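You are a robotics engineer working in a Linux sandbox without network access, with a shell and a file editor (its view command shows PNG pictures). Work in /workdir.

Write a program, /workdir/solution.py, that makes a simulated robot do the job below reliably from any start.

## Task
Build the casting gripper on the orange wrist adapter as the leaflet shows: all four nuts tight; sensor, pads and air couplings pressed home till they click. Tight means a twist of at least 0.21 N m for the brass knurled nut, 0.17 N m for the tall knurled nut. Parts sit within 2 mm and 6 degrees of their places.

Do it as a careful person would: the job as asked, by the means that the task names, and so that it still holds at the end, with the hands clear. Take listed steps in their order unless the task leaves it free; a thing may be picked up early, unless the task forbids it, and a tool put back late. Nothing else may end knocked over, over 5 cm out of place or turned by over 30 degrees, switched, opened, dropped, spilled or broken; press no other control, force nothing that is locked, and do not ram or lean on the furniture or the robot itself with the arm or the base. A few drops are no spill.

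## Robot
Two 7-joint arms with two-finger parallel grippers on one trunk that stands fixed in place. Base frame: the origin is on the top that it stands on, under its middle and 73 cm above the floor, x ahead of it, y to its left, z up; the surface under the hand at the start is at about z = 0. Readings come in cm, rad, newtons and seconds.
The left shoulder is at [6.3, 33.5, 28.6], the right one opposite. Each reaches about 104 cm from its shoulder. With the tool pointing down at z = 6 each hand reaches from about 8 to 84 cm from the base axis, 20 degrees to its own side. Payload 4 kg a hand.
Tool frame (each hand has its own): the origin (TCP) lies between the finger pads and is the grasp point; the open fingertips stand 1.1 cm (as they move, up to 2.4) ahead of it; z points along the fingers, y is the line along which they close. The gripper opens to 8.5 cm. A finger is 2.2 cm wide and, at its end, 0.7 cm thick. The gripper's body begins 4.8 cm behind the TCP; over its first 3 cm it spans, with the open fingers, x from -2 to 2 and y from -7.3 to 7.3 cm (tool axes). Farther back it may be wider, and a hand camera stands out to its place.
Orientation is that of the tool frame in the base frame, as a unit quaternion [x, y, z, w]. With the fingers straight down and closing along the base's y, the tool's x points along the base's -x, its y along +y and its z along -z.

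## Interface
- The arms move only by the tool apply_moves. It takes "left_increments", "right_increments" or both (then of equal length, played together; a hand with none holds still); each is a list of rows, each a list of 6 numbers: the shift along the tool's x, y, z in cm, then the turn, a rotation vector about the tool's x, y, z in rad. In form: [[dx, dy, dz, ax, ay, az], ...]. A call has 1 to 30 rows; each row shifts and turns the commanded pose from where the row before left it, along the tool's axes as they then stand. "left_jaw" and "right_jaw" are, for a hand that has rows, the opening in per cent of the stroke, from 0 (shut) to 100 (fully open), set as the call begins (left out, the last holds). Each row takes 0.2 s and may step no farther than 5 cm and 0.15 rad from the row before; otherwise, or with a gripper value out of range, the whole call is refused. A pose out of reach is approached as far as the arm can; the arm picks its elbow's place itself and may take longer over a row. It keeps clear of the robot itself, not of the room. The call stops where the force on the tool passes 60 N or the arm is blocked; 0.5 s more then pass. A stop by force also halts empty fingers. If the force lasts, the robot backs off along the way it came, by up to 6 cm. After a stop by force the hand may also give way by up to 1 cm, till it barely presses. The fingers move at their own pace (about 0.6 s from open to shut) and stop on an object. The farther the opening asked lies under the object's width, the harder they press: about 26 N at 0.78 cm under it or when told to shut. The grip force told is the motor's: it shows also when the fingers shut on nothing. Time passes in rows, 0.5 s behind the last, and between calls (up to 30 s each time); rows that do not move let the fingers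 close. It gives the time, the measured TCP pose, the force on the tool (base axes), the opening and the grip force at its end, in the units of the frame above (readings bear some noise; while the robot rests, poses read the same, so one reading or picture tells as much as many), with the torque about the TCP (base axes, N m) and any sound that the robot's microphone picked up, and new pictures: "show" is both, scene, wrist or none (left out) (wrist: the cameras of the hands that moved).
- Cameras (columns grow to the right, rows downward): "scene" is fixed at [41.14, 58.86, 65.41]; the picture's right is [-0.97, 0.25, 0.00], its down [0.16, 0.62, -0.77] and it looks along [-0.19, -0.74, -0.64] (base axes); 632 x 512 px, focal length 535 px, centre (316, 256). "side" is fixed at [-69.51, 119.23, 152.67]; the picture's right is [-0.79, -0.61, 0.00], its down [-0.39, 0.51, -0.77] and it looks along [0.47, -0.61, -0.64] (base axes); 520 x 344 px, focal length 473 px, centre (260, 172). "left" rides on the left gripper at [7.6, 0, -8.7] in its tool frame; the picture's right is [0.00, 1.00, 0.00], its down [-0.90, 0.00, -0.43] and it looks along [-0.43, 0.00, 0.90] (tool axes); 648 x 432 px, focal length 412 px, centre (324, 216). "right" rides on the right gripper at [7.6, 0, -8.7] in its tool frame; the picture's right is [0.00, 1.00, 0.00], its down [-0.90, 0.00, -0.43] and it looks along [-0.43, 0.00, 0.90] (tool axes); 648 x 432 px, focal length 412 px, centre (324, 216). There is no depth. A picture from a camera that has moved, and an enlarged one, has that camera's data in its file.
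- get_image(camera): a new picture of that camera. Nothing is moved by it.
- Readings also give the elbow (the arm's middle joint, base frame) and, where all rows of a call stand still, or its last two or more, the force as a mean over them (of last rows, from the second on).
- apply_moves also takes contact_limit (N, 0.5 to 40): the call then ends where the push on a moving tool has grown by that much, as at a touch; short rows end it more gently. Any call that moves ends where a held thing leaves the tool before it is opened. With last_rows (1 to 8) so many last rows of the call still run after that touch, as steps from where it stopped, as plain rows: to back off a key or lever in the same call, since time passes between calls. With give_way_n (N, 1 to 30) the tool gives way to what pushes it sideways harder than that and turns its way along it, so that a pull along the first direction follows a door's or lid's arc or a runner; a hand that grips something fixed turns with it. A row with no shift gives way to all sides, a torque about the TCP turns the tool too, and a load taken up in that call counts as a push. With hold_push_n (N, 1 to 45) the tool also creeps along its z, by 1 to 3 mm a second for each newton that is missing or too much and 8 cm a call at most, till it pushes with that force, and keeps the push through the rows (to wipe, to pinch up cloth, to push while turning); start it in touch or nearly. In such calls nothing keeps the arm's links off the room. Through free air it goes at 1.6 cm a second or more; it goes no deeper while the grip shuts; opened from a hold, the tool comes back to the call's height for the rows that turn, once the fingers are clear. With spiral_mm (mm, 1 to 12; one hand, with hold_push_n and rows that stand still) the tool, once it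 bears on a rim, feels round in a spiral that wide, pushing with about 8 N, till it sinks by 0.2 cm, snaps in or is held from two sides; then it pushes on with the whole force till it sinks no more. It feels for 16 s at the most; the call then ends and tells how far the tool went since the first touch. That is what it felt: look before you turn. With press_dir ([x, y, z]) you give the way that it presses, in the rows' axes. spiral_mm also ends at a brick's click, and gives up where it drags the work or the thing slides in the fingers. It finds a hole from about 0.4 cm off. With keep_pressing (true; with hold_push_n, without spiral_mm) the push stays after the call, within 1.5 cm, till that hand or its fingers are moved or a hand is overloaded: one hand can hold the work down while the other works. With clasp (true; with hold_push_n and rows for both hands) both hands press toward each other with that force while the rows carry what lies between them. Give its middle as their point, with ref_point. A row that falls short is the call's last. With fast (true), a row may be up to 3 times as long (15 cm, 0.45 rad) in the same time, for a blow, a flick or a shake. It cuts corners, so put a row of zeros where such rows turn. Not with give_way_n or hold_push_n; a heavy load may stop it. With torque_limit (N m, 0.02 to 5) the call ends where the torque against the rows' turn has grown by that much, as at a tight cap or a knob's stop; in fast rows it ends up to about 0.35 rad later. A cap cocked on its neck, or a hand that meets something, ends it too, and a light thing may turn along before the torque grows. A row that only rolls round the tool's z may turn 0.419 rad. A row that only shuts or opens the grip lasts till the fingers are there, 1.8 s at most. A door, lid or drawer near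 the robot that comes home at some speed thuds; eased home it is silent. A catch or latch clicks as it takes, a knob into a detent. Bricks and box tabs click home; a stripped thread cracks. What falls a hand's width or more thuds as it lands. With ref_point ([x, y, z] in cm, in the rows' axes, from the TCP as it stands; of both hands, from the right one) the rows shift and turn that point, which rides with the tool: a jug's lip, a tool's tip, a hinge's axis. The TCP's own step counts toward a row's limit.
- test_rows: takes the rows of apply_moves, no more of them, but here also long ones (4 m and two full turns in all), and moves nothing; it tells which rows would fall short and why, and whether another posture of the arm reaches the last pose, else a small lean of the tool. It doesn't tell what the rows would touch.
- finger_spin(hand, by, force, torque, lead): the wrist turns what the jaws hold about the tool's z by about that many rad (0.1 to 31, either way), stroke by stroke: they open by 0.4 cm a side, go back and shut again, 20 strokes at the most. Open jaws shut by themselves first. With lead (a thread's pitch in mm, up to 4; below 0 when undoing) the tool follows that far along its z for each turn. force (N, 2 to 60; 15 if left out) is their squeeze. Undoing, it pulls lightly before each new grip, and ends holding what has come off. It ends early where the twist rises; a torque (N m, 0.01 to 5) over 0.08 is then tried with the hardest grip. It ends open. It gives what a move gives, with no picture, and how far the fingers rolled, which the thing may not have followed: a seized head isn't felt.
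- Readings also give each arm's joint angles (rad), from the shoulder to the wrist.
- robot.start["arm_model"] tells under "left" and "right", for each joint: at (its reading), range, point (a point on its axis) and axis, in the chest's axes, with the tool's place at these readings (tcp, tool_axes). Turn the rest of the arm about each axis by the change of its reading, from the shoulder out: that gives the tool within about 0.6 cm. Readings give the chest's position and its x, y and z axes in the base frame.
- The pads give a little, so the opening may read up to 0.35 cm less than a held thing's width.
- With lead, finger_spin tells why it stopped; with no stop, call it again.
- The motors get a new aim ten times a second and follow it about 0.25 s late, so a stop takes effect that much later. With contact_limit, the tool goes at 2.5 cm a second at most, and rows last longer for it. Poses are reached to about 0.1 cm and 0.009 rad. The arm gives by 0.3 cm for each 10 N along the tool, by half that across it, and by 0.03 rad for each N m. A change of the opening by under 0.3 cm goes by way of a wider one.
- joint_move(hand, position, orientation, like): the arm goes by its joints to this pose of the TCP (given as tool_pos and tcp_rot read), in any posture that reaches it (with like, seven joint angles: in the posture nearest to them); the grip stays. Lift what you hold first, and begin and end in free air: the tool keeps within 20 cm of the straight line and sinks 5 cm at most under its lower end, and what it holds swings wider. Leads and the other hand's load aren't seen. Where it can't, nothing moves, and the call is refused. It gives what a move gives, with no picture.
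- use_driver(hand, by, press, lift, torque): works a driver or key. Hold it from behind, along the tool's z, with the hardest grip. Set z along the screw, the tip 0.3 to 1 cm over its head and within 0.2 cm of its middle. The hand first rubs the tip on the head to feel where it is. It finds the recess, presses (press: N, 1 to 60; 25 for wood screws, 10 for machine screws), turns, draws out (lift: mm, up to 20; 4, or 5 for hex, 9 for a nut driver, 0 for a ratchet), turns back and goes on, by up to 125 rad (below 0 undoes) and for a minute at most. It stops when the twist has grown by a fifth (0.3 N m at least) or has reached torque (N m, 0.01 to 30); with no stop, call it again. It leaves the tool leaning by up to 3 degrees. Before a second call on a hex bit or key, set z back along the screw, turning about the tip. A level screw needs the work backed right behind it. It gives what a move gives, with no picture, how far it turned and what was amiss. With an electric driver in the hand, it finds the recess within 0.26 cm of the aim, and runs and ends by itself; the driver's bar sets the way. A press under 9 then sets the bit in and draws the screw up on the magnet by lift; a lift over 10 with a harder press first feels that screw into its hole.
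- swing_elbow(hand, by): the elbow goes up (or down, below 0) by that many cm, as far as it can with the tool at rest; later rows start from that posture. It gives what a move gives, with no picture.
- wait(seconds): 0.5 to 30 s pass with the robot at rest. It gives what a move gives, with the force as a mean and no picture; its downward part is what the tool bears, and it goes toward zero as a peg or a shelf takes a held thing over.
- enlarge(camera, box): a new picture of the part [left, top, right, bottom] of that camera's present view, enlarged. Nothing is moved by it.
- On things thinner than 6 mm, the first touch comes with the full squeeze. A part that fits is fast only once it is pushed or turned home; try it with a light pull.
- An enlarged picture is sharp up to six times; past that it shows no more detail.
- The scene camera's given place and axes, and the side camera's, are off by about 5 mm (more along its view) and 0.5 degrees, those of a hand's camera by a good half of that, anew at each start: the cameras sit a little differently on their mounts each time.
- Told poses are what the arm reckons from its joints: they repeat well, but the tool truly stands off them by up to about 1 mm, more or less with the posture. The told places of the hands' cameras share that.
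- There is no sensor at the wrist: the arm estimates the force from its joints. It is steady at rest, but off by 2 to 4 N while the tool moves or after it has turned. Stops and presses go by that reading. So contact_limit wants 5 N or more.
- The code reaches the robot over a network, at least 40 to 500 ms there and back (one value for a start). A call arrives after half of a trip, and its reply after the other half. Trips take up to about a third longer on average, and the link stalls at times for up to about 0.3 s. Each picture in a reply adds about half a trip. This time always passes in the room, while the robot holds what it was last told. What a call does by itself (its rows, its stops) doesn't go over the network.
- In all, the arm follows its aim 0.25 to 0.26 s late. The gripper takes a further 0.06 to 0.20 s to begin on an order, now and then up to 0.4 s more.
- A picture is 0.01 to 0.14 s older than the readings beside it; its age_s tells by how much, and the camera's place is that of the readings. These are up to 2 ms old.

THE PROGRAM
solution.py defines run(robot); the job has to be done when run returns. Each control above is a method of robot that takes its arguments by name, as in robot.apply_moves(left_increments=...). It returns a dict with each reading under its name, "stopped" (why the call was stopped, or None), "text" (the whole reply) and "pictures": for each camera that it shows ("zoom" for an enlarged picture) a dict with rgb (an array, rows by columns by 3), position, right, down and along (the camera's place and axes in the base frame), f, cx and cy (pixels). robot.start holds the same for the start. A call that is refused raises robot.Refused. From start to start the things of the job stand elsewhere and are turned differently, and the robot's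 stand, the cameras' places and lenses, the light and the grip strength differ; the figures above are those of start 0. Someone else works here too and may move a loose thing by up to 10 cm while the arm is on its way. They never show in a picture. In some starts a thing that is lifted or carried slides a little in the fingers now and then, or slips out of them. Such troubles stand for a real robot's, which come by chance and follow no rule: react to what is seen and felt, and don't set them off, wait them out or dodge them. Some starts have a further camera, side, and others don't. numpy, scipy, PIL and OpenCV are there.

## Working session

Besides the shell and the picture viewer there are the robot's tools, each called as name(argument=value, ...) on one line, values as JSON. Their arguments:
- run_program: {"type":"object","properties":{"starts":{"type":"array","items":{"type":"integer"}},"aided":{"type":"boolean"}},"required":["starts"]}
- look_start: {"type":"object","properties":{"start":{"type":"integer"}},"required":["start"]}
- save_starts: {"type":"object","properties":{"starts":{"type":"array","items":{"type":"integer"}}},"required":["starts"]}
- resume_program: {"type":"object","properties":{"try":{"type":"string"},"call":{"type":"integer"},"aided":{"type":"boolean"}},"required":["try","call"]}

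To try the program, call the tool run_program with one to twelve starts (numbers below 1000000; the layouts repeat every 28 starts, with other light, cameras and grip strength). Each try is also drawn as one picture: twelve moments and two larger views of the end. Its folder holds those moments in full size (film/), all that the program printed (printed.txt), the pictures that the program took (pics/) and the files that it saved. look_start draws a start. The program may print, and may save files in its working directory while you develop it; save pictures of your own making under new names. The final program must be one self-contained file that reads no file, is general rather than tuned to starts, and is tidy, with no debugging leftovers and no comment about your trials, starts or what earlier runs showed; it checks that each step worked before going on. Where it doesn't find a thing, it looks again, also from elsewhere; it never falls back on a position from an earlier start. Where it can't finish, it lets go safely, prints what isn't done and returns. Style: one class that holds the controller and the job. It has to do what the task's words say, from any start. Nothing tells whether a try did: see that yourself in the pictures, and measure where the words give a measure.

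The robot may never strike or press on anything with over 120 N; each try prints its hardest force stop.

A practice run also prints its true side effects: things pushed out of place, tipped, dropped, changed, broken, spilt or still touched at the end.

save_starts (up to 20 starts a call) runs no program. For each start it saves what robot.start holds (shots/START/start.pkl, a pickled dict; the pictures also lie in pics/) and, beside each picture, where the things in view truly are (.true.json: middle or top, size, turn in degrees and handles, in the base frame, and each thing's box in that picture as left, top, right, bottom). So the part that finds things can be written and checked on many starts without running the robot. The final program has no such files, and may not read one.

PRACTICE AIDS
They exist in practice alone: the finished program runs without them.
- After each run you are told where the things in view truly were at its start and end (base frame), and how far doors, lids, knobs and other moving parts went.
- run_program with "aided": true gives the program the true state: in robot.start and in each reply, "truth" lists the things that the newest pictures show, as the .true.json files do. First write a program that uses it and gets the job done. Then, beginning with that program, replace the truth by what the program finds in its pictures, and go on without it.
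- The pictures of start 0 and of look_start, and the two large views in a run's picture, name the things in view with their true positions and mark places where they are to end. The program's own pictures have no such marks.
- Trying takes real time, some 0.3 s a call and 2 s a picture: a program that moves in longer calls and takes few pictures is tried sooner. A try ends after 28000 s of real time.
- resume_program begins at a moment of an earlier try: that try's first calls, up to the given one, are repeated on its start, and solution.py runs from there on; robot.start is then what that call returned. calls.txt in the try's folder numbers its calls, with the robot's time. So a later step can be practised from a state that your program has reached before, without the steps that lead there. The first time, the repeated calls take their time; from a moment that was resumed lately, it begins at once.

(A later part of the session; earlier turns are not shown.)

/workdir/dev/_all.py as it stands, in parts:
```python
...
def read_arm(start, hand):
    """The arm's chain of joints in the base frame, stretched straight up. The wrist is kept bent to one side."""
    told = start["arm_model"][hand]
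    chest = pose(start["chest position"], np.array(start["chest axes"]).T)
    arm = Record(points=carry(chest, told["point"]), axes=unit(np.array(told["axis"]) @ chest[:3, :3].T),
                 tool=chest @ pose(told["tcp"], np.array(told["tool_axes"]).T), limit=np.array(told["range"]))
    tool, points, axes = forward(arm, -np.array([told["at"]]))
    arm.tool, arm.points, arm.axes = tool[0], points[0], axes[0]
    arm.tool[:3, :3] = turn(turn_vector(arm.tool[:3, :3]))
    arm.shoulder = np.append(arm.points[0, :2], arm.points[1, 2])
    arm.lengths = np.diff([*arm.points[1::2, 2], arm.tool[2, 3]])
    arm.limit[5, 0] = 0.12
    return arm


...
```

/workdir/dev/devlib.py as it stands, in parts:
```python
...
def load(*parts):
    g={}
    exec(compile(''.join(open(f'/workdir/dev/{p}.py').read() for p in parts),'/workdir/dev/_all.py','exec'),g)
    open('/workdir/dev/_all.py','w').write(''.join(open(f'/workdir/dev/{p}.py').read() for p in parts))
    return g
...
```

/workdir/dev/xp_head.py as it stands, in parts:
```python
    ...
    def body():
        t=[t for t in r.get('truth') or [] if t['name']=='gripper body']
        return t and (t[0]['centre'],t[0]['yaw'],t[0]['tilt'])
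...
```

run_program(starts=[279,276,256,262,252,259,265,269], aided=false)

```text
start 279: the program ran to its end; ended at 1450 s after 474 calls; force stops 0; side effects: none; picture: runs/030_start279/film.png
truly, at the start (base frame, cm): centring ring middle [34.5, -12.7, 2.1], turned 98.0 degrees; gripper body middle [25.6, -35.4, 3.3], turned 85.0 degrees; gripper finger middle [28.0, -72.0, 2.2], turned -142.0 degrees; gripper finger middle [40.8, -43.3, 2.2], turned 177.0 degrees; part sensor middle [41.1, -16.5, 1.4], turned -86.0 degrees; blue air coupling middle [26.8, 9.4, 1.7], turned -76.0 degrees; red air coupling middle [46.5, -33.4, 1.7], turned 129.0 degrees; brass knurled nut middle [12.3, -54.6, 1.2], turned 91.0 degrees; brass knurled nut middle [17.8, -46.4, 1.0], turned -7.0 degrees; tall knurled nut middle [35.8, -66.3, 1.9], turned -65.0 degrees; tall knurled nut middle [41.9, -36.6, 2.7], turned 133.0 degrees; nylon finger pad middle [22.1, -17.2, 1.1], turned -160.0 degrees; nylon finger pad middle [41.0, 3.2, 1.1], turned -6.0 degrees; parts board middle [29.8, -57.8, 0.8], turned -89.0 degrees; knurled pump nut middle [37.3, 17.5, 2.8], turned 90.0 degrees; parts board middle [25.2, -8.2, 0.8], turned -85.0 degrees
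truly, at the end (base frame, cm): centring ring middle [35.8, -33.0, 5.2], turned 75.0 degrees; gripper body middle [35.9, -33.0, 8.4], turned 90.0 degrees; gripper finger middle [35.8, -28.3, 11.6], turned 90.0 degrees; gripper finger middle [35.9, -37.7, 11.6], turned -90.0 degrees; part sensor middle [35.9, -33.0, 9.0], turned 100.0 degrees; blue air coupling middle [30.2, -29.8, 5.9], turned -75.0 degrees; red air coupling middle [30.2, -36.2, 5.9], turned -172.0 degrees; brass knurled nut middle [35.8, -44.8, 6.9], turned 68.0 degrees; brass knurled nut middle [35.8, -21.2, 6.9], turned -104.0 degrees; tall knurled nut middle [35.9, -39.4, 12.2], turned 101.0 degrees; tall knurled nut middle [35.9, -26.6, 12.2], turned -169.0 degrees; nylon finger pad middle [35.9, -35.7, 13.9], turned 167.0 degrees; nylon finger pad middle [35.8, -30.3, 13.9], turned -66.0 degrees; valve piston middle [23.8, 28.5, 3.6], turned 90.0 degrees; pump flange middle [35.2, 26.0, 2.4], turned -90.0 degrees; pump liner middle [43.8, 27.0, 2.4], turned 90.0 degrees
Setback: the body was caught on something.
Setback: the tall nut slipped out of the right hand.
The gripper is built.

start 276: the program ran to its end; ended at 1339 s after 520 calls; force stops 0; side effects: none; picture: runs/030_start276/film.png
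truly, at the start (base frame, cm): centring ring middle [14.2, 28.0, 0.6], turned -123.0 degrees; gripper body middle [17.8, -2.9, 3.2], turned -88.0 degrees; gripper finger middle [9.9, -16.6, 2.2], turned 105.0 degrees; gripper finger middle [19.3, -42.2, 2.2], turned -115.0 degrees; part sensor middle [11.4, -7.3, 1.4], turned -95.0 degrees; blue air coupling middle [6.4, 25.2, 1.7], turned 161.0 degrees; red air coupling middle [25.9, 35.8, 1.7], turned 157.0 degrees; brass knurled nut middle [11.2, -2.8, 1.0], turned 96.0 degrees; brass knurled nut middle [44.9, -32.7, 1.0], turned -51.0 degrees; tall knurled nut middle [25.5, -9.9, 2.7], turned 164.0 degrees; tall knurled nut middle [35.4, -20.1, 1.9], turned -96.0 degrees; nylon finger pad middle [39.5, 12.3, 1.1], turned -64.0 degrees; nylon finger pad middle [25.6, 6.9, 1.1], turned -166.0 degrees; leaflet middle [54.5, 0.5, 13.3], turned -96.0 degrees; parts board middle [28.0, -28.1, 0.8], turned -93.0 degrees; parts board middle [28.8, 22.5, 0.8], turned -90.0 degrees
truly, at the end (base frame, cm): centring ring middle [30.9, -3.0, 5.2], turned 44.0 degrees; gripper body middle [30.8, -2.9, 8.4], turned -90.0 degrees; gripper finger middle [30.8, -7.6, 11.6], turned -91.0 degrees; gripper finger middle [30.8, 1.7, 11.6], turned 90.0 degrees; part sensor middle [30.8, -2.9, 9.0], turned 83.0 degrees; blue air coupling middle [25.2, 0.2, 5.9], turned 145.0 degrees; red air coupling middle [25.2, -6.2, 5.9], turned 24.0 degrees; brass knurled nut middle [30.8, -14.8, 6.9], turned -98.0 degrees; brass knurled nut middle [30.8, 8.8, 6.9], turned 69.0 degrees; tall knurled nut middle [30.8, -9.3, 12.2], turned 14.0 degrees; tall knurled nut middle [30.8, 3.5, 12.2], turned 11.0 degrees; nylon finger pad middle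 [30.8, -5.6, 13.9], turned -32.0 degrees; nylon finger pad middle [30.8, -0.3, 13.9], turned 155.0 degrees; knurled pump nut middle [32.3, 47.5, 2.8], turned 90.0 degrees; knurled pump nut middle [26.3, 47.5, 2.8], turned 90.0 degrees; pump rotor middle [38.8, 49.0, 3.7], turned 90.0 degrees
Setback: the tall nut is no longer where it was.
The gripper is built.

start 256: the program ran to its end; ended at 1589 s after 701 calls; force stops 0; side effects: none; picture: runs/030_start256/film.png
truly, at the start (base frame, cm): centring ring middle [20.9, 23.9, 0.6], turned 65.0 degrees; gripper body middle [17.8, 7.0, 3.2], turned -90.0 degrees; gripper finger middle [22.9, -31.8, 2.2], turned -90.0 degrees; gripper finger middle [42.7, -1.1, 1.2], turned 63.0 degrees; part sensor middle [30.5, 23.2, 1.4], turned 64.0 degrees; blue air coupling middle [6.7, 20.8, 1.7], turned -169.0 degrees; red air coupling middle [43.9, 45.7, 1.7], turned -130.0 degrees; brass knurled nut middle [7.9, 10.0, 1.0], turned -15.0 degrees; brass knurled nut middle [21.4, -12.4, 2.5], turned 60.0 degrees; tall knurled nut middle [12.0, -18.6, 1.9], turned -48.0 degrees; tall knurled nut middle [39.6, -7.1, 1.9], turned -64.0 degrees; nylon finger pad middle [13.6, 24.1, 1.1], turned -62.0 degrees; nylon finger pad middle [12.5, 8.6, 1.1], turned -13.0 degrees; leaflet middle [53.6, 3.0, 13.3], turned -90.0 degrees; parts board middle [26.9, 35.1, 0.8], turned -91.0 degrees; knurled pump nut middle [32.3, 57.5, 2.8], turned 90.0 degrees
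truly, at the end (base frame, cm): centring ring middle [30.8, 7.0, 5.2], turned 82.0 degrees; gripper body middle [30.8, 7.0, 8.4], turned -90.0 degrees; gripper finger middle [30.8, 11.7, 11.6], turned 90.0 degrees; gripper finger middle [30.9, 2.4, 11.6], turned -90.0 degrees; part sensor middle [30.8, 7.0, 9.0], turned 62.0 degrees; blue air coupling middle [25.3, 10.3, 6.0], turned 66.0 degrees; red air coupling middle [25.2, 3.8, 5.9], turned -55.0 degrees; brass knurled nut middle [30.8, 18.8, 6.9], turned -40.0 degrees; brass knurled nut middle [30.8, -4.8, 6.9], turned -42.0 degrees; tall knurled nut middle [30.8, 0.6, 12.2], turned -18.0 degrees; tall knurled nut middle [30.8, 13.4, 12.2], turned -107.0 degrees; nylon finger pad middle [30.9, 4.4, 13.9], turned 72.0 degrees; nylon finger pad middle [30.8, 9.7, 13.9], turned -88.0 degrees; parts board middle [28.8, -18.5, 0.8], turned -90.0 degrees; parts board middle [26.9, 35.1, 0.8], turned -91.0 degrees; knurled pump nut middle [26.3, 57.5, 2.8], turned 90.0 degrees
Setback: the finger is not fast in its place.
The gripper is built.

start 262: the program ran to its end; ended at 1268 s after 489 calls; force stops 0; side effects: none; picture: runs/030_start262/film.png
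truly, at the start (base frame, cm): centring ring middle [14.4, 27.0, 0.6], turned -20.0 degrees; gripper body middle [17.9, -4.2, 3.2], turned -96.0 degrees; gripper finger middle [9.3, -14.0, 2.2], turned -26.0 degrees; gripper finger middle [26.1, -12.3, 2.9], turned 90.0 degrees; part sensor middle [42.7, 20.3, 1.4], turned 30.0 degrees; blue air coupling middle [46.0, 29.6, 1.7], turned 92.0 degrees; red air coupling middle [8.6, -2.6, 1.7], turned -29.0 degrees; brass knurled nut middle [37.9, -4.4, 1.8], turned -140.0 degrees; brass knurled nut middle [36.0, -16.4, 1.0], turned 154.0 degrees; tall knurled nut middle [27.6, -23.8, 3.4], turned -22.0 degrees; tall knurled nut middle [24.4, -40.1, 1.9], turned -173.0 degrees; nylon finger pad middle [28.5, 16.9, 2.6], turned 111.0 degrees; nylon finger pad middle [30.9, 22.4, 2.6], turned -138.0 degrees; leaflet middle [56.7, 4.2, 13.3], turned -92.0 degrees; parts board middle [28.8, 22.5, 0.8], turned -90.0 degrees; parts board middle [27.5, -29.2, 0.8], turned -90.0 degrees
truly, at the end (base frame, cm): gripper body middle [30.8, -2.9, 8.4], turned -90.0 degrees; gripper finger middle [30.8, 1.7, 11.6], turned 90.0 degrees; gripper finger middle [30.8, -7.6, 11.6], turned -89.0 degrees; part sensor middle [30.8, -2.9, 9.0], turned 120.0 degrees; blue air coupling middle [25.2, 0.2, 5.9], turned 166.0 degrees; red air coupling middle [25.3, -6.2, 5.9], turned 93.0 degrees; brass knurled nut middle [30.8, 8.8, 6.9], turned -78.0 degrees; brass knurled nut middle [30.8, -14.8, 6.9], turned -149.0 degrees; tall knurled nut middle [30.8, -9.3, 12.2], turned 30.0 degrees; tall knurled nut middle [30.8, 3.5, 12.2], turned -37.0 degrees; nylon finger pad middle [30.8, -5.6, 13.9], turned -81.0 degrees; nylon finger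 pad middle [30.8, -0.3, 13.9], turned -154.0 degrees; pump rotor middle [38.8, 49.0, 3.7], turned 90.0 degrees; knurled pump nut middle [32.3, 47.5, 2.8], turned 90.0 degrees; leaflet middle [56.7, 4.2, 13.3], turned -92.0 degrees; parts board middle [27.5, -29.2, 0.8], turned -90.0 degrees
Setback: the left hand finds no way to [ 24. -17.  12.].
Setback: the body is no longer where it was.
Setback: the body is no longer where it was.
Setback: the tall nut is no longer where it was.
The gripper is built.

start 252: the program ran to its end; ended at 1295 s after 516 calls; force stops 0; side effects: none; picture: runs/030_start252/film.png
truly, at the start (base frame, cm): centring ring middle [36.3, 21.7, 0.6], turned -144.0 degrees; gripper body middle [23.5, -16.5, 3.2], turned -92.0 degrees; gripper finger middle [21.2, -55.4, 2.2], turned -14.0 degrees; gripper finger middle [41.9, -24.7, 3.0], turned -44.0 degrees; part sensor middle [10.6, -25.0, 1.4], turned 65.0 degrees; blue air coupling middle [18.0, -13.0, 1.7], turned -71.0 degrees; red air coupling middle [31.3, 18.0, 1.7], turned -124.0 degrees; brass knurled nut middle [25.8, -39.3, 2.5], turned -38.0 degrees; brass knurled nut middle [11.6, -42.2, 1.3], turned -86.0 degrees; tall knurled nut middle [35.6, -47.6, 3.4], turned -14.0 degrees; tall knurled nut middle [30.1, -46.7, 3.4], turned -158.0 degrees; nylon finger pad middle [28.4, 5.2, 2.6], turned 135.0 degrees; nylon finger pad middle [23.8, 5.7, 2.6], turned 160.0 degrees; leaflet middle [60.3, -5.3, 13.3], turned -85.0 degrees; parts board middle [26.2, -41.4, 0.8], turned -84.0 degrees; parts board middle [30.4, 6.7, 0.8], turned -90.0 degrees
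truly, at the end (base frame, cm): centring ring middle [35.8, -18.0, 5.2], turned 136.0 degrees; gripper body middle [35.8, -17.9, 8.4], turned -90.0 degrees; gripper finger middle [35.8, -13.3, 11.6], turned 90.0 degrees; gripper finger middle [35.8, -22.6, 11.6], turned -90.0 degrees; part sensor middle [35.8, -17.9, 9.0], turned -25.0 degrees; blue air coupling middle [30.2, -14.8, 5.9], turned -161.0 degrees; red air coupling middle [30.2, -21.2, 5.9], turned 116.0 degrees; brass knurled nut middle [35.8, -6.2, 6.9], turned 7.0 degrees; brass knurled nut middle [35.8, -29.8, 6.9], turned -53.0 degrees; tall knurled nut middle [35.8, -24.3, 12.2], turned 38.0 degrees; tall knurled nut middle [35.8, -11.5, 12.2], turned -122.0 degrees; nylon finger pad middle [35.7, -15.3, 13.9], turned -134.0 degrees; nylon finger pad middle [35.8, -20.6, 13.9], turned 174.0 degrees; pump rotor middle [43.8, 34.0, 3.7], turned 90.0 degrees; knurled pump nut middle [37.3, 32.5, 2.8], turned 90.0 degrees; knurled pump nut middle [31.3, 32.5, 2.8], turned 90.0 degrees
Setback: the right hand did not get hold of the brass nut.
Setback: the brass nut slipped out of the right hand.
Setback: the tall nut slipped out of the right hand.
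Setback: the tall nut slipped out of the right hand.
The gripper is built.

start 259: the program ran to its end; ended at 1229 s after 453 calls; force stops 0; side effects: none; picture: runs/030_start259/film.png
truly, at the start (base frame, cm): centring ring middle [47.3, -11.2, 0.6], turned 125.0 degrees; gripper body middle [16.5, -50.9, 3.2], turned 163.0 degrees; gripper finger middle [39.6, -57.2, 3.1], turned 63.0 degrees; gripper finger middle [48.2, -73.8, 2.0], turned 165.0 degrees; part sensor middle [9.6, -7.7, 1.4], turned -99.0 degrees; blue air coupling middle [42.3, -24.7, 1.7], turned -56.0 degrees; red air coupling middle [39.1, 1.4, 1.7], turned 1.0 degrees; brass knurled nut middle [19.8, -33.6, 1.0], turned -131.0 degrees; brass knurled nut middle [14.6, -63.9, 1.0], turned -83.0 degrees; tall knurled nut middle [44.4, -47.8, 1.9], turned 66.0 degrees; tall knurled nut middle [19.3, -70.5, 1.9], turned 93.0 degrees; nylon finger pad middle [29.6, 0.6, 1.1], turned 153.0 degrees; nylon finger pad middle [44.6, -41.1, 1.1], turned -178.0 degrees; parts board middle [34.1, -66.6, 0.8], turned -92.0 degrees; leaflet middle [59.4, -36.3, 13.3], turned -94.0 degrees; parts board middle [33.8, -12.5, 0.8], turned -90.0 degrees
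truly, at the end (base frame, cm): centring ring middle [35.8, -38.0, 5.2], turned -150.0 degrees; gripper body middle [35.8, -38.0, 8.4], turned -90.0 degrees; gripper finger middle [35.8, -33.3, 11.6], turned 90.0 degrees; gripper finger middle [35.8, -42.7, 11.6], turned -90.0 degrees; part sensor middle [35.8, -38.0, 9.0], turned -11.0 degrees; blue air coupling middle [30.2, -34.8, 5.9], turned 139.0 degrees; red air coupling middle [30.2, -41.2, 5.9], turned 154.0 degrees; brass knurled nut middle [35.8, -49.8, 6.9], turned 117.0 degrees; brass knurled nut middle [35.8, -26.2, 6.9], turned -69.0 degrees; tall knurled nut middle [35.8, -31.6, 12.2], turned 103.0 degrees; tall knurled nut middle [35.8, -44.4, 12.2], turned -11.0 degrees; nylon finger pad middle [35.8, -40.7, 13.9], turned 168.0 degrees; nylon finger pad middle [35.8, -35.3, 13.9], turned -53.0 degrees; pump flange middle [35.2, 21.0, 2.4], turned -90.0 degrees; pump liner middle [43.8, 22.0, 2.4], turned 90.0 degrees; knurled pump nut middle [37.3, 12.5, 2.8], turned 90.0 degrees
Setback: the body slipped out of the right hand.
Setback: the right hand did not get hold of the pad.
The gripper is built.

start 265: the program ran to its end; ended at 1178 s after 437 calls; force stops 0; side effects: none; picture: runs/030_start265/film.png
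truly, at the start (base frame, cm): centring ring middle [21.8, 4.1, 1.2], turned -97.0 degrees; gripper body middle [10.2, -20.3, 3.2], turned 12.0 degrees; gripper finger middle [43.1, -48.0, 3.0], turned -100.0 degrees; gripper finger middle [48.3, -59.6, 3.0], turned 146.0 degrees; part sensor middle [36.6, 9.0, 1.4], turned -92.0 degrees; blue air coupling middle [27.9, -14.8, 1.7], turned -75.0 degrees; red air coupling middle [43.6, 10.0, 1.7], turned 174.0 degrees; brass knurled nut middle [28.7, -38.8, 1.0], turned 77.0 degrees; brass knurled nut middle [14.9, -49.7, 1.0], turned -41.0 degrees; tall knurled nut middle [24.8, -30.7, 1.9], turned 127.0 degrees; tall knurled nut middle [13.4, -42.3, 1.9], turned 37.0 degrees; nylon finger pad middle [18.7, -6.3, 1.1], turned 101.0 degrees; nylon finger pad middle [16.2, -0.6, 1.1], turned -3.0 degrees; parts board middle [33.6, -57.4, 0.8], turned -96.0 degrees; parts board middle [35.1, -3.3, 0.8], turned -94.0 degrees; leaflet middle [62.9, -30.2, 13.3], turned -90.0 degrees
truly, at the end (base frame, cm): 
Setback: the ring is no longer where it was.
The gripper is built.

start 269: the program ran to its end; ended at 1214 s after 413 calls; force stops 0; side effects: none; picture: runs/030_start269/film.png
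truly, at the start (base frame, cm): centring ring middle [16.4, -12.1, 0.6], turned -53.0 degrees; gripper body middle [23.9, -28.5, 3.2], turned -89.0 degrees; gripper finger middle [18.3, -67.4, 3.1], turned 134.0 degrees; gripper finger middle [14.4, -56.0, 3.7], turned 86.0 degrees; part sensor middle [46.8, -16.7, 1.4], turned -111.0 degrees; blue air coupling middle [45.5, 9.0, 1.7], turned 4.0 degrees; red air coupling middle [48.4, 2.3, 1.7], turned -70.0 degrees; brass knurled nut middle [44.6, -42.5, 1.0], turned 64.0 degrees; brass knurled nut middle [21.6, -54.4, 2.5], turned -173.0 degrees; tall knurled nut middle [39.3, -55.4, 1.9], turned 33.0 degrees; tall knurled nut middle [42.1, -26.2, 2.7], turned 78.0 degrees; nylon finger pad middle [30.3, -9.2, 2.6], turned -176.0 degrees; nylon finger pad middle [15.8, -26.0, 1.1], turned 46.0 degrees; leaflet middle [62.0, -21.6, 13.3], turned -92.0 degrees; parts board middle [24.9, -54.3, 0.8], turned -69.0 degrees; parts board middle [33.4, -2.1, 0.8], turned -87.0 degrees
truly, at the end (base frame, cm): centring ring middle [35.8, -28.0, 5.2], turned -115.0 degrees; gripper body middle [35.9, -27.9, 8.4], turned 90.0 degrees; gripper finger middle [35.9, -32.6, 11.6], turned -90.0 degrees; gripper finger middle [35.9, -23.3, 11.6], turned 90.0 degrees; part sensor middle [35.9, -27.9, 9.0], turned -6.0 degrees; blue air coupling middle [30.2, -24.8, 5.9], turned 170.0 degrees; red air coupling middle [30.2, -31.2, 5.9], turned 110.0 degrees; brass knurled nut middle [35.8, -16.2, 6.9], turned 55.0 degrees; brass knurled nut middle [35.8, -39.8, 6.9], turned -142.0 degrees; tall knurled nut middle [35.9, -34.3, 12.2], turned 22.0 degrees; tall knurled nut middle [35.9, -21.5, 12.2], turned -87.0 degrees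; nylon finger pad middle [35.9, -30.6, 13.9], turned 4.0 degrees; nylon finger pad middle [35.9, -25.3, 13.9], turned 61.0 degrees; valve spring middle [23.8, 28.5, 2.9], turned 90.0 degrees; knurled valve cap middle [23.8, 23.0, 2.8], turned 90.0 degrees; knurled pump nut middle [31.3, 22.5, 2.8], turned 90.0 degrees
The gripper is built.
```

View /workdir/runs/030_start265/film.png

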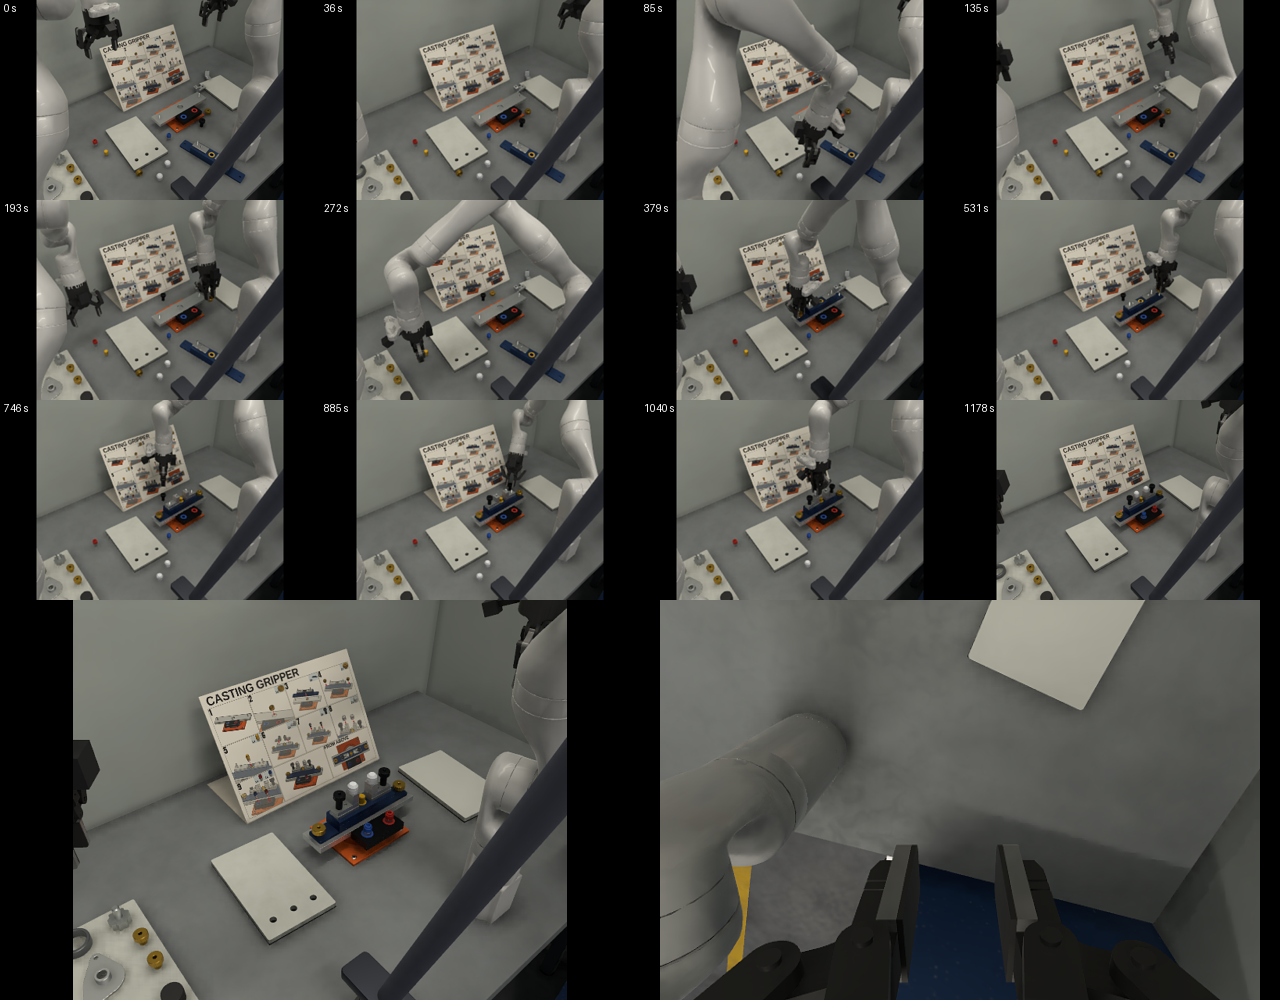

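```bash
cd /workdir
ls runs/030_start265 runs/030_start265/film; ls runs/030_start265/pics | tail -8; cat runs/030_start265/printed.txt; tail -12 runs/030_start265/calls.txt | cut -c1-250
```

```text
runs/030_start265:
calls.txt
film
film.png
pics
printed.txt
solution.py

runs/030_start265/film:
00_0s.png
01_36s.png
02_85s.png
03_135s.png
04_193s.png
05_272s.png
06_379s.png
07_531s.png
08_746s.png
09_885s.png
10_1040s.png
11_1178s.png
471_left.json
471_left.png
475_zoom.json
475_zoom.png
483_right.json
483_right.png
491_right.json
491_right.png
Setback: the ring is no longer where it was.
The gripper is built.
426 1160.2 s apply_moves
427 1160.3 s get_image
428 1163.1 s apply_moves
429 1163.9 s apply_moves
430 1164.8 s apply_moves
431 1166.5 s apply_moves
432 1168.8 s apply_moves
433 1170.0 s apply_moves
434 1171.5 s apply_moves
435 1171.6 s get_image
436 1174.0 s apply_moves
437 1178.0 s apply_moves
```

```bash
cd /workdir; ls runs/030_start265/pics | wc -l; ls runs/030_start265/pics | tr '\n' ' '; python3 - <<'EOF'
import cv2,glob,numpy as np
fs=sorted(glob.glob('runs/030_start265/pics/*.png'))[-4:]
ims=[cv2.resize(cv2.imread(f),(648,432)) for f in fs]
im=cv2.imread('runs/030_start265/film/11_1178s.png'); print(im.shape, fs)
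cv2.imwrite('pics/end265.png',np.vstack([np.hstack(ims[:2]),np.hstack(ims[2:])]))
EOF
cmp solution.py dev/final_030.py && echo same
```

```text
184
000_left.json 000_left.png 000_right.json 000_right.png 000_scene.json 000_scene.png 000_side.json 000_side.png 008_right.json 008_right.png 010_right.json 010_right.png 013_right.json 013_right.png 015_right.json 015_right.png 019_right.json 019_right.png 022_right.json 022_right.png 024_right.json 024_right.png 026_right.json 026_right.png 029_right.json 029_right.png 031_right.json 031_right.png 034_left.json 034_left.png 036_left.json 036_left.png 039_left.json 039_left.png 041_left.json 041_left.png 044_zoom.json 044_zoom.png 047_zoom.json 047_zoom.png 050_zoom.json 050_zoom.png 053_zoom.json 053_zoom.png 055_zoom.json 055_zoom.png 058_zoom.json 058_zoom.png 062_zoom.json 062_zoom.png 066_zoom.json 066_zoom.png 069_zoom.json 069_zoom.png 071_zoom.json 071_zoom.png 074_zoom.json 074_zoom.png 076_zoom.json 076_zoom.png 079_zoom.json 079_zoom.png 083_zoom.json 083_zoom.png 085_zoom.json 085_zoom.png 088_zoom.json 088_zoom.png 090_zoom.json 090_zoom.png 097_right.json 097_right.png 105_zoom.json 105_zoom.png 112_right.json 112_right.png 119_zoom.json 119_zoom.png 126_left.json 126_left.png 135_zoom.json 135_zoom.png 137_right.json 137_right.png 140_left.json 140_left.png 142_zoom.json 142_zoom.png 146_zoom.json 146_zoom.png 153_right.json 153_right.png 164_right.json 164_right.png 168_left.json 168_left.png 177_left.json 177_left.png 192_left.json 192_left.png 195_zoom.json 195_zoom.png 202_right.json 202_right.png 230_right.json 230_right.png 233_zoom.json 233_zoom.png 235_zoom.json 235_zoom.png 242_right.json 242_right.png 248_zoom.json 248_zoom.png 254_right.json 254_right.png 279_right.json 279_right.png 282_zoom.json 282_zoom.png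 284_zoom.json 284_zoom.png 290_right.json 290_right.png 297_right.json 297_right.png 299_zoom.json 299_zoom.png 305_right.json 305_right.png 317_right.json 317_right.png 319_zoom.json 319_zoom.png 325_right.json 325_right.png 330_right.json 330_right.png 332_zoom.json 332_zoom.png 335_zoom.json 335_zoom.png 341_right.json 341_right.png 364_right.json 364_right.png 366_zoom.json 366_zoom.png 373_right.json 373_right.png 380_zoom.json 380_zoom.png 387_right.json 387_right.png 411_right.json 411_right.png 413_zoom.json 413_zoom.png 419_right.json 419_right.png 427_right.json 427_right.png 430_zoom.json 430_zoom.png 433_zoom.json 433_zoom.png 435_zoom.json 435_zoom.png 441_right.json 441_right.png 450_right.json 450_right.png 454_zoom.json 454_zoom.png 462_left.json 462_left.png 471_left.json 471_left.png 475_zoom.json 475_zoom.png 483_right.json 483_right.png 491_right.json 491_right.png (400, 640, 3) ['runs/030_start265/pics/471_left.png', 'runs/030_start265/pics/475_zoom.png', 'runs/030_start265/pics/483_right.png', 'runs/030_start265/pics/491_right.png']
same
```

run_program(starts=[258,264,271,274], aided=false)

```text
start 258: the program ran to its end; ended at 1525 s after 591 calls; force stops 0; side effects: none; picture: runs/031_start258/film.png
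truly, at the start (base frame, cm): centring ring middle [37.3, -22.6, 0.6], turned 123.0 degrees; gripper body middle [22.5, -48.7, 3.2], turned -11.0 degrees; gripper finger middle [18.6, -64.8, 2.2], turned -131.0 degrees; gripper finger middle [22.4, -38.5, 2.2], turned 35.0 degrees; part sensor middle [21.2, -23.4, 1.4], turned 118.0 degrees; blue air coupling middle [13.5, -0.4, 1.7], turned -140.0 degrees; red air coupling middle [19.2, -28.4, 1.7], turned 174.0 degrees; brass knurled nut middle [35.8, -73.5, 1.0], turned -167.0 degrees; brass knurled nut middle [19.1, -72.9, 1.0], turned 46.0 degrees; tall knurled nut middle [30.3, -67.6, 3.4], turned 53.0 degrees; tall knurled nut middle [37.5, -66.0, 3.4], turned -156.0 degrees; nylon finger pad middle [41.9, -10.5, 2.6], turned -74.0 degrees; nylon finger pad middle [24.7, 5.2, 1.1], turned -144.0 degrees; parts board middle [33.8, -63.5, 0.8], turned -90.0 degrees; parts board middle [35.6, -7.6, 0.8], turned -89.0 degrees; knurled pump nut middle [37.3, 12.5, 2.8], turned 90.0 degrees
truly, at the end (base frame, cm): gripper body middle [35.9, -38.0, 8.4], turned 90.0 degrees; gripper finger middle [35.9, -42.7, 11.6], turned -90.0 degrees; gripper finger middle [35.9, -33.4, 11.6], turned 90.0 degrees; part sensor middle [35.9, -38.0, 9.0], turned 177.0 degrees; blue air coupling middle [30.2, -34.8, 5.9], turned -110.0 degrees; red air coupling middle [30.2, -41.2, 5.9], turned 120.0 degrees; brass knurled nut middle [35.8, -26.2, 6.9], turned 158.0 degrees; brass knurled nut middle [35.8, -49.8, 6.9], turned -71.0 degrees; tall knurled nut middle [35.9, -44.4, 12.2], turned 17.0 degrees; tall knurled nut middle [35.8, -31.6, 12.2], turned -105.0 degrees; nylon finger pad middle [35.9, -35.4, 13.9], turned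 16.0 degrees; nylon finger pad middle [35.9, -40.7, 13.9], turned -14.0 degrees; valve piston middle [23.8, 23.5, 3.6], turned 90.0 degrees; valve spring middle [23.8, 18.5, 2.9], turned 90.0 degrees; knurled valve cap middle [23.8, 13.0, 2.8], turned 90.0 degrees; pump flange middle [35.1, 21.0, 2.4], turned -90.0 degrees
Setback: the finger is not fast in its place.
Setback: the red coupling needs another grip.
Setback: the red coupling is no longer where it was.
Setback: the red coupling needs another grip.
Setback: the red coupling needs another grip.
The gripper is built.

start 264: the program ran to its end; ended at 1202 s after 461 calls; force stops 0; side effects: none; picture: runs/031_start264/film.png
truly, at the start (base frame, cm): gripper body middle [22.8, -28.0, 3.2], turned -90.0 degrees; gripper finger middle [30.9, -35.4, 3.0], turned 102.0 degrees; gripper finger middle [24.0, -64.8, 2.2], turned -164.0 degrees; part sensor middle [17.1, 0.1, 1.4], turned 177.0 degrees; blue air coupling middle [40.0, -14.8, 1.7], turned 170.0 degrees; red air coupling middle [13.6, 7.1, 1.7], turned -175.0 degrees; brass knurled nut middle [15.2, -54.2, 1.0], turned 1.0 degrees; brass knurled nut middle [48.4, -56.6, 1.0], turned -132.0 degrees; tall knurled nut middle [16.5, -58.4, 1.9], turned 73.0 degrees; tall knurled nut middle [36.2, -59.8, 3.4], turned 72.0 degrees; nylon finger pad middle [32.3, -7.8, 2.6], turned 73.0 degrees; nylon finger pad middle [17.7, -20.1, 1.1], turned 45.0 degrees; parts board middle [32.8, -52.7, 0.8], turned -85.0 degrees; parts board middle [34.9, -3.1, 0.8], turned -90.0 degrees; leaflet middle [59.4, -24.7, 13.3], turned -88.0 degrees; knurled pump nut middle [37.3, 22.5, 2.8], turned 90.0 degrees
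truly, at the end (base frame, cm): gripper body middle [35.9, -27.9, 8.4], turned 90.0 degrees; gripper finger middle [35.9, -32.6, 11.6], turned -90.0 degrees; gripper finger middle [35.9, -23.2, 11.6], turned 89.0 degrees; part sensor middle [35.9, -27.9, 9.0], turned -151.0 degrees; blue air coupling middle [30.2, -24.8, 5.9], turned 110.0 degrees; red air coupling middle [30.2, -31.2, 5.9], turned -113.0 degrees; brass knurled nut middle [35.8, -39.8, 6.9], turned 120.0 degrees; brass knurled nut middle [35.8, -16.2, 6.9], turned -67.0 degrees; tall knurled nut middle [35.9, -21.5, 12.2], turned 159.0 degrees; tall knurled nut middle [35.9, -34.3, 12.2], turned -73.0 degrees; nylon finger pad middle [35.9, -30.6, 13.9], turned -106.0 degrees; nylon finger pad middle [35.8, -25.2, 13.9], turned -31.0 degrees; pump rotor middle [43.8, 24.0, 3.7], turned 90.0 degrees; knurled pump nut middle [37.3, 22.5, 2.8], turned 90.0 degrees; pump liner middle [43.8, 32.0, 2.4], turned 90.0 degrees; knurled pump nut middle [31.3, 22.5, 2.8], turned 90.0 degrees
Setback: the ring slipped out of the right hand.
Setback: the brass nut slipped out of the right hand.
Setback: the finger slipped out of the right hand.
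The gripper is built.

start 271: the program ran to its end; ended at 1294 s after 517 calls; force stops 0; side effects: none; picture: runs/031_start271/film.png
truly, at the start (base frame, cm): centring ring middle [39.7, -11.1, 0.6], turned -74.0 degrees; gripper body middle [10.4, -52.4, 3.2], turned -127.0 degrees; gripper finger middle [32.4, -85.5, 2.2], turned -120.0 degrees; gripper finger middle [28.1, -62.1, 2.2], turned 87.0 degrees; part sensor middle [44.7, -36.1, 1.4], turned -111.0 degrees; blue air coupling middle [19.5, -34.1, 1.7], turned 13.0 degrees; red air coupling middle [9.0, -25.6, 1.7], turned 67.0 degrees; brass knurled nut middle [43.7, -58.0, 1.0], turned -64.0 degrees; brass knurled nut middle [19.4, -70.2, 1.3], turned 92.0 degrees; tall knurled nut middle [47.3, -74.8, 1.0], turned -173.0 degrees; tall knurled nut middle [7.6, -79.3, 1.0], turned -79.0 degrees; nylon finger pad middle [19.5, -22.6, 1.1], turned 152.0 degrees; nylon finger pad middle [40.5, -33.8, 1.1], turned 31.0 degrees; pump rotor middle [43.8, 4.0, 3.7], turned 90.0 degrees; knurled pump nut middle [37.3, 2.5, 2.8], turned 90.0 degrees; pump liner middle [43.8, 12.0, 2.4], turned 90.0 degrees
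truly, at the end (base frame, cm): centring ring middle [35.8, -48.0, 5.2], turned -115.0 degrees; gripper body middle [35.9, -47.9, 8.4], turned 90.0 degrees; gripper finger middle [35.9, -52.6, 11.6], turned -90.0 degrees; gripper finger middle [35.9, -43.3, 11.6], turned 91.0 degrees; part sensor middle [35.9, -47.9, 9.0], turned 56.0 degrees; blue air coupling middle [30.2, -44.8, 5.9], turned -63.0 degrees; red air coupling middle [30.2, -51.2, 5.9], turned -98.0 degrees; brass knurled nut middle [35.8, -36.2, 6.9], turned 22.0 degrees; brass knurled nut middle [35.8, -59.8, 6.9], turned -79.0 degrees; tall knurled nut middle [35.9, -41.5, 12.2], turned 119.0 degrees; tall knurled nut middle [35.9, -54.3, 12.2], turned -21.0 degrees; nylon finger pad middle [35.9, -45.3, 13.9], turned -74.0 degrees; nylon finger pad middle [35.9, -50.6, 13.9], turned 91.0 degrees; leaflet middle [63.7, 39.0, 13.3], turned -90.0 degrees; pump liner middle [43.8, 12.0, 2.4], turned 90.0 degrees; parts board middle [33.8, -73.5, 0.8], turned -90.0 degrees
Setback: the right hand met something on its way to the tall nut.
The gripper is built.

start 274: the program ran to its end; ended at 1189 s after 404 calls; force stops 0; side effects: none; picture: runs/031_start274/film.png
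truly, at the start (base frame, cm): centring ring middle [40.5, -16.3, 2.1], turned -55.0 degrees; gripper body middle [19.8, -48.4, 3.2], turned 89.0 degrees; gripper finger middle [12.7, -53.1, 2.2], turned 130.0 degrees; gripper finger middle [29.1, -68.9, 3.4], turned -125.0 degrees; part sensor middle [53.1, -17.0, 1.4], turned -15.0 degrees; blue air coupling middle [41.6, -10.3, 1.7], turned -149.0 degrees; red air coupling middle [36.8, -33.0, 1.7], turned 131.0 degrees; brass knurled nut middle [48.0, -71.9, 1.0], turned 169.0 degrees; brass knurled nut middle [40.3, -80.4, 2.5], turned 78.0 degrees; tall knurled nut middle [26.7, -83.5, 3.4], turned -26.0 degrees; tall knurled nut middle [27.9, -57.3, 1.9], turned -162.0 degrees; nylon finger pad middle [35.4, -12.8, 1.1], turned 9.0 degrees; nylon finger pad middle [26.0, -31.2, 1.1], turned -41.0 degrees; pump rotor middle [43.8, 4.0, 3.7], turned 90.0 degrees; knurled pump nut middle [37.3, 2.5, 2.8], turned 90.0 degrees; knurled pump nut middle [31.3, 2.5, 2.8], turned 90.0 degrees
truly, at the end (base frame, cm): centring ring middle [35.8, -48.0, 5.2], turned -161.0 degrees; gripper body middle [35.8, -48.0, 8.4], turned -90.0 degrees; gripper finger middle [35.9, -43.4, 11.6], turned 90.0 degrees; gripper finger middle [35.8, -52.7, 11.6], turned -90.0 degrees; part sensor middle [35.8, -48.0, 9.0], turned 179.0 degrees; blue air coupling middle [30.2, -44.8, 5.9], turned -119.0 degrees; red air coupling middle [30.2, -51.2, 5.9], turned -109.0 degrees; brass knurled nut middle [35.8, -36.2, 6.9], turned -173.0 degrees; brass knurled nut middle [35.8, -59.8, 6.9], turned 112.0 degrees; tall knurled nut middle [35.8, -41.6, 12.2], turned 129.0 degrees; tall knurled nut middle [35.8, -54.4, 12.2], turned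 -82.0 degrees; nylon finger pad middle [35.9, -45.4, 13.9], turned 89.0 degrees; nylon finger pad middle [35.8, -50.7, 13.9], turned 63.0 degrees; pump liner middle [43.8, 12.0, 2.4], turned 90.0 degrees; pump rotor middle [43.8, 4.0, 3.7], turned 90.0 degrees; leaflet middle [63.7, 39.0, 13.3], turned -90.0 degrees
Setback: the right arm was held up (it fell short).
Setback: the right arm was held up (it fell short).
The gripper is built.
```

```bash
cd /workdir
python3 - <<'EOF'
import cv2,glob,json,numpy as np,os
runs={'030_start262':(30.8,-2.9),'031_start258':(35.8,-38.0),'031_start264':(35.8,-28.0),'030_start265':None}
j=json.load(open('runs/030_start265/pics/471_left.json')); print(j)
rows=[]
for run,xy in runs.items():
    xy=xy or (35.8,-28.0)
    tiles=[]
    for f in sorted(glob.glob(f'runs/{run}/pics/*.json')):
        j=json.load(open(f))
        try:
            p=np.array([*xy,5.4])-j['position']; d=p@j['along']
        except Exception as e: continue
        if not 3<d<24: continue
        u=j['cx']+j['f']*(p@j['right'])/d; v=j['cy']+j['f']*(p@j['down'])/d
        im=cv2.imread(f[:-5]+'.png'); r=int(j['f']*3.5/d)
        if not (r<u<im.shape[1]-r and r<v<im.shape[0]-r): continue
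        n=int(os.path.basename(f)[:3])
        if n<60: continue
        t=cv2.resize(im[int(v)-r:int(v)+r,int(u)-r:int(u)+r],(160,160)); cv2.putText(t,run[-3:]+':'+str(n),(2,14),0,.5,(0,255,255),1); tiles.append(t)
    tiles=(tiles+[np.zeros((160,160,3),np.uint8)]*9)[:9]
    rows.append(np.hstack(tiles))
cv2.imwrite('pics/rings.png',np.vstack(rows))
EOF
```

```text
{'position': [23.43, -28.84, 23.54], 'right': [-0.5043, 0.8636, 0.0005], 'down': [0.7757, 0.4526, 0.4398], 'along': [0.3795, 0.2223, -0.8981], 'f': 412.0, 'cx': 324.0, 'cy': 216.0, 'age_s': 0.039}
```

View /workdir/pics/end265.png

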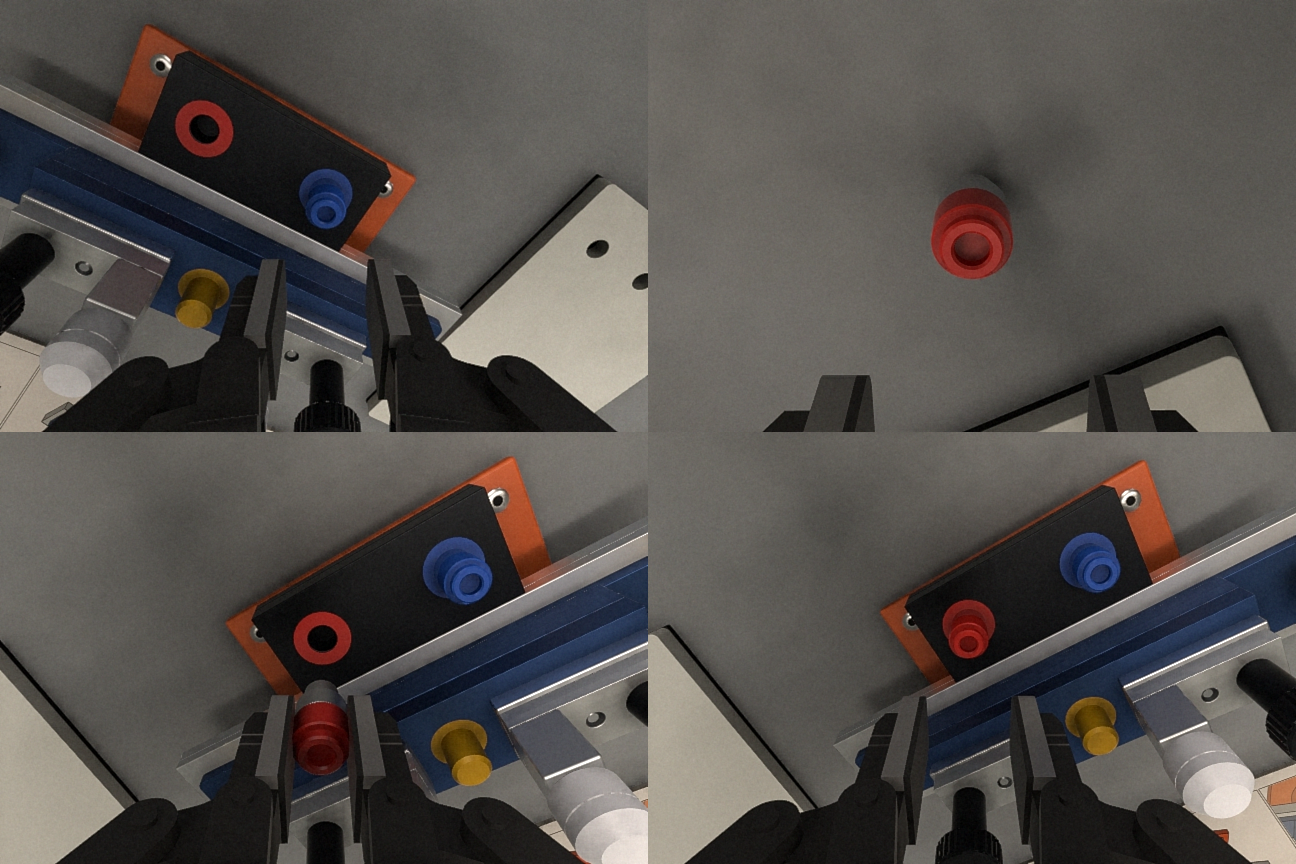

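View /workdir/pics/rings.png

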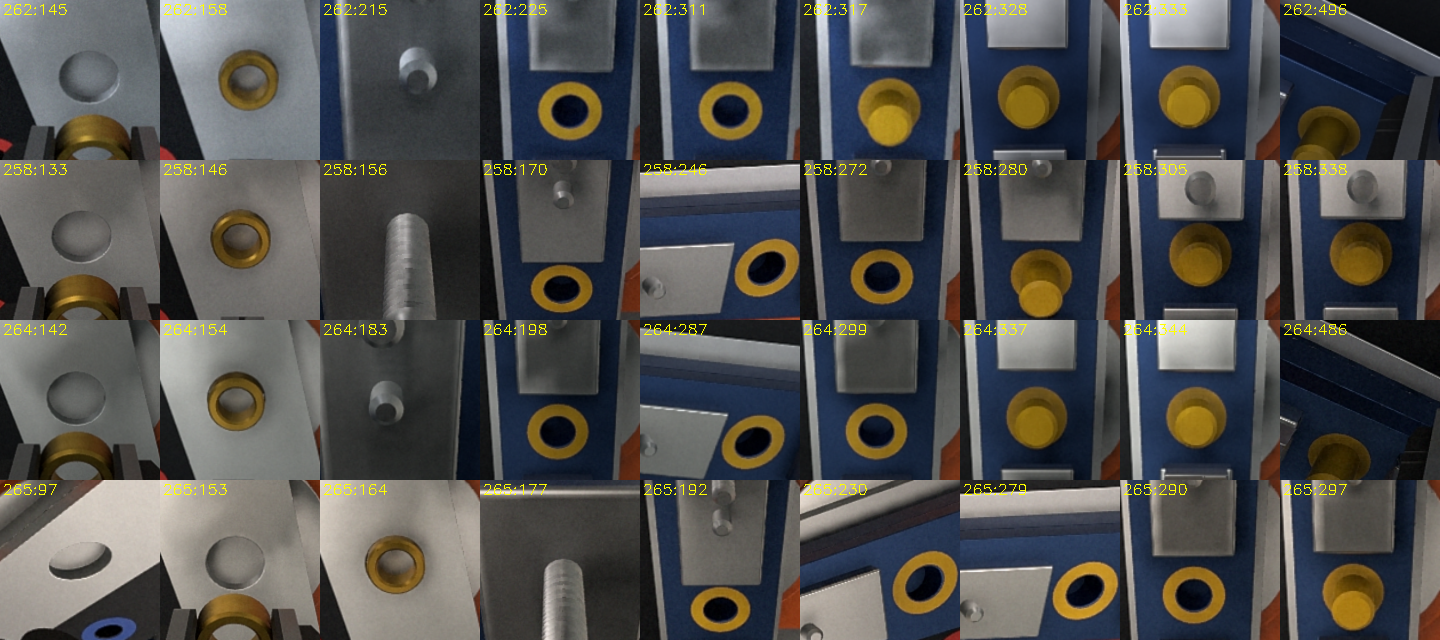

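```bash
cd /workdir; cmp solution.py runs/031_start274/solution.py && cmp solution.py runs/030_start279/solution.py && echo "solution.py is the tested file"; grep -c "^class " solution.py; grep -nE "open\(|pickle|truth|start [0-9]|trial|debug" solution.py; cat runs/03[01]_start*/printed.txt | sed -E 's/the (ring|body|brass nut|tall nut|finger|pad|red coupling|blue coupling|sensor)/PART/' | sort | uniq -c | sort -rn; grep -l slipped runs/03[01]_start*/printed.txt | wc -l
```

```text
solution.py is the tested file
1
     12 The gripper is built.
      8 Setback: PART slipped out of the right hand.
      6 Setback: PART is no longer where it was.
      3 Setback: PART needs another grip.
      2 Setback: the right hand did not get hold of PART.
      2 Setback: the right arm was held up (it fell short).
      2 Setback: PART is not fast in its place.
      1 Setback: the right hand met something on its way to PART.
      1 Setback: the left hand finds no way to [ 24. -17.  12.].
      1 Setback: PART was caught on something.
4
```

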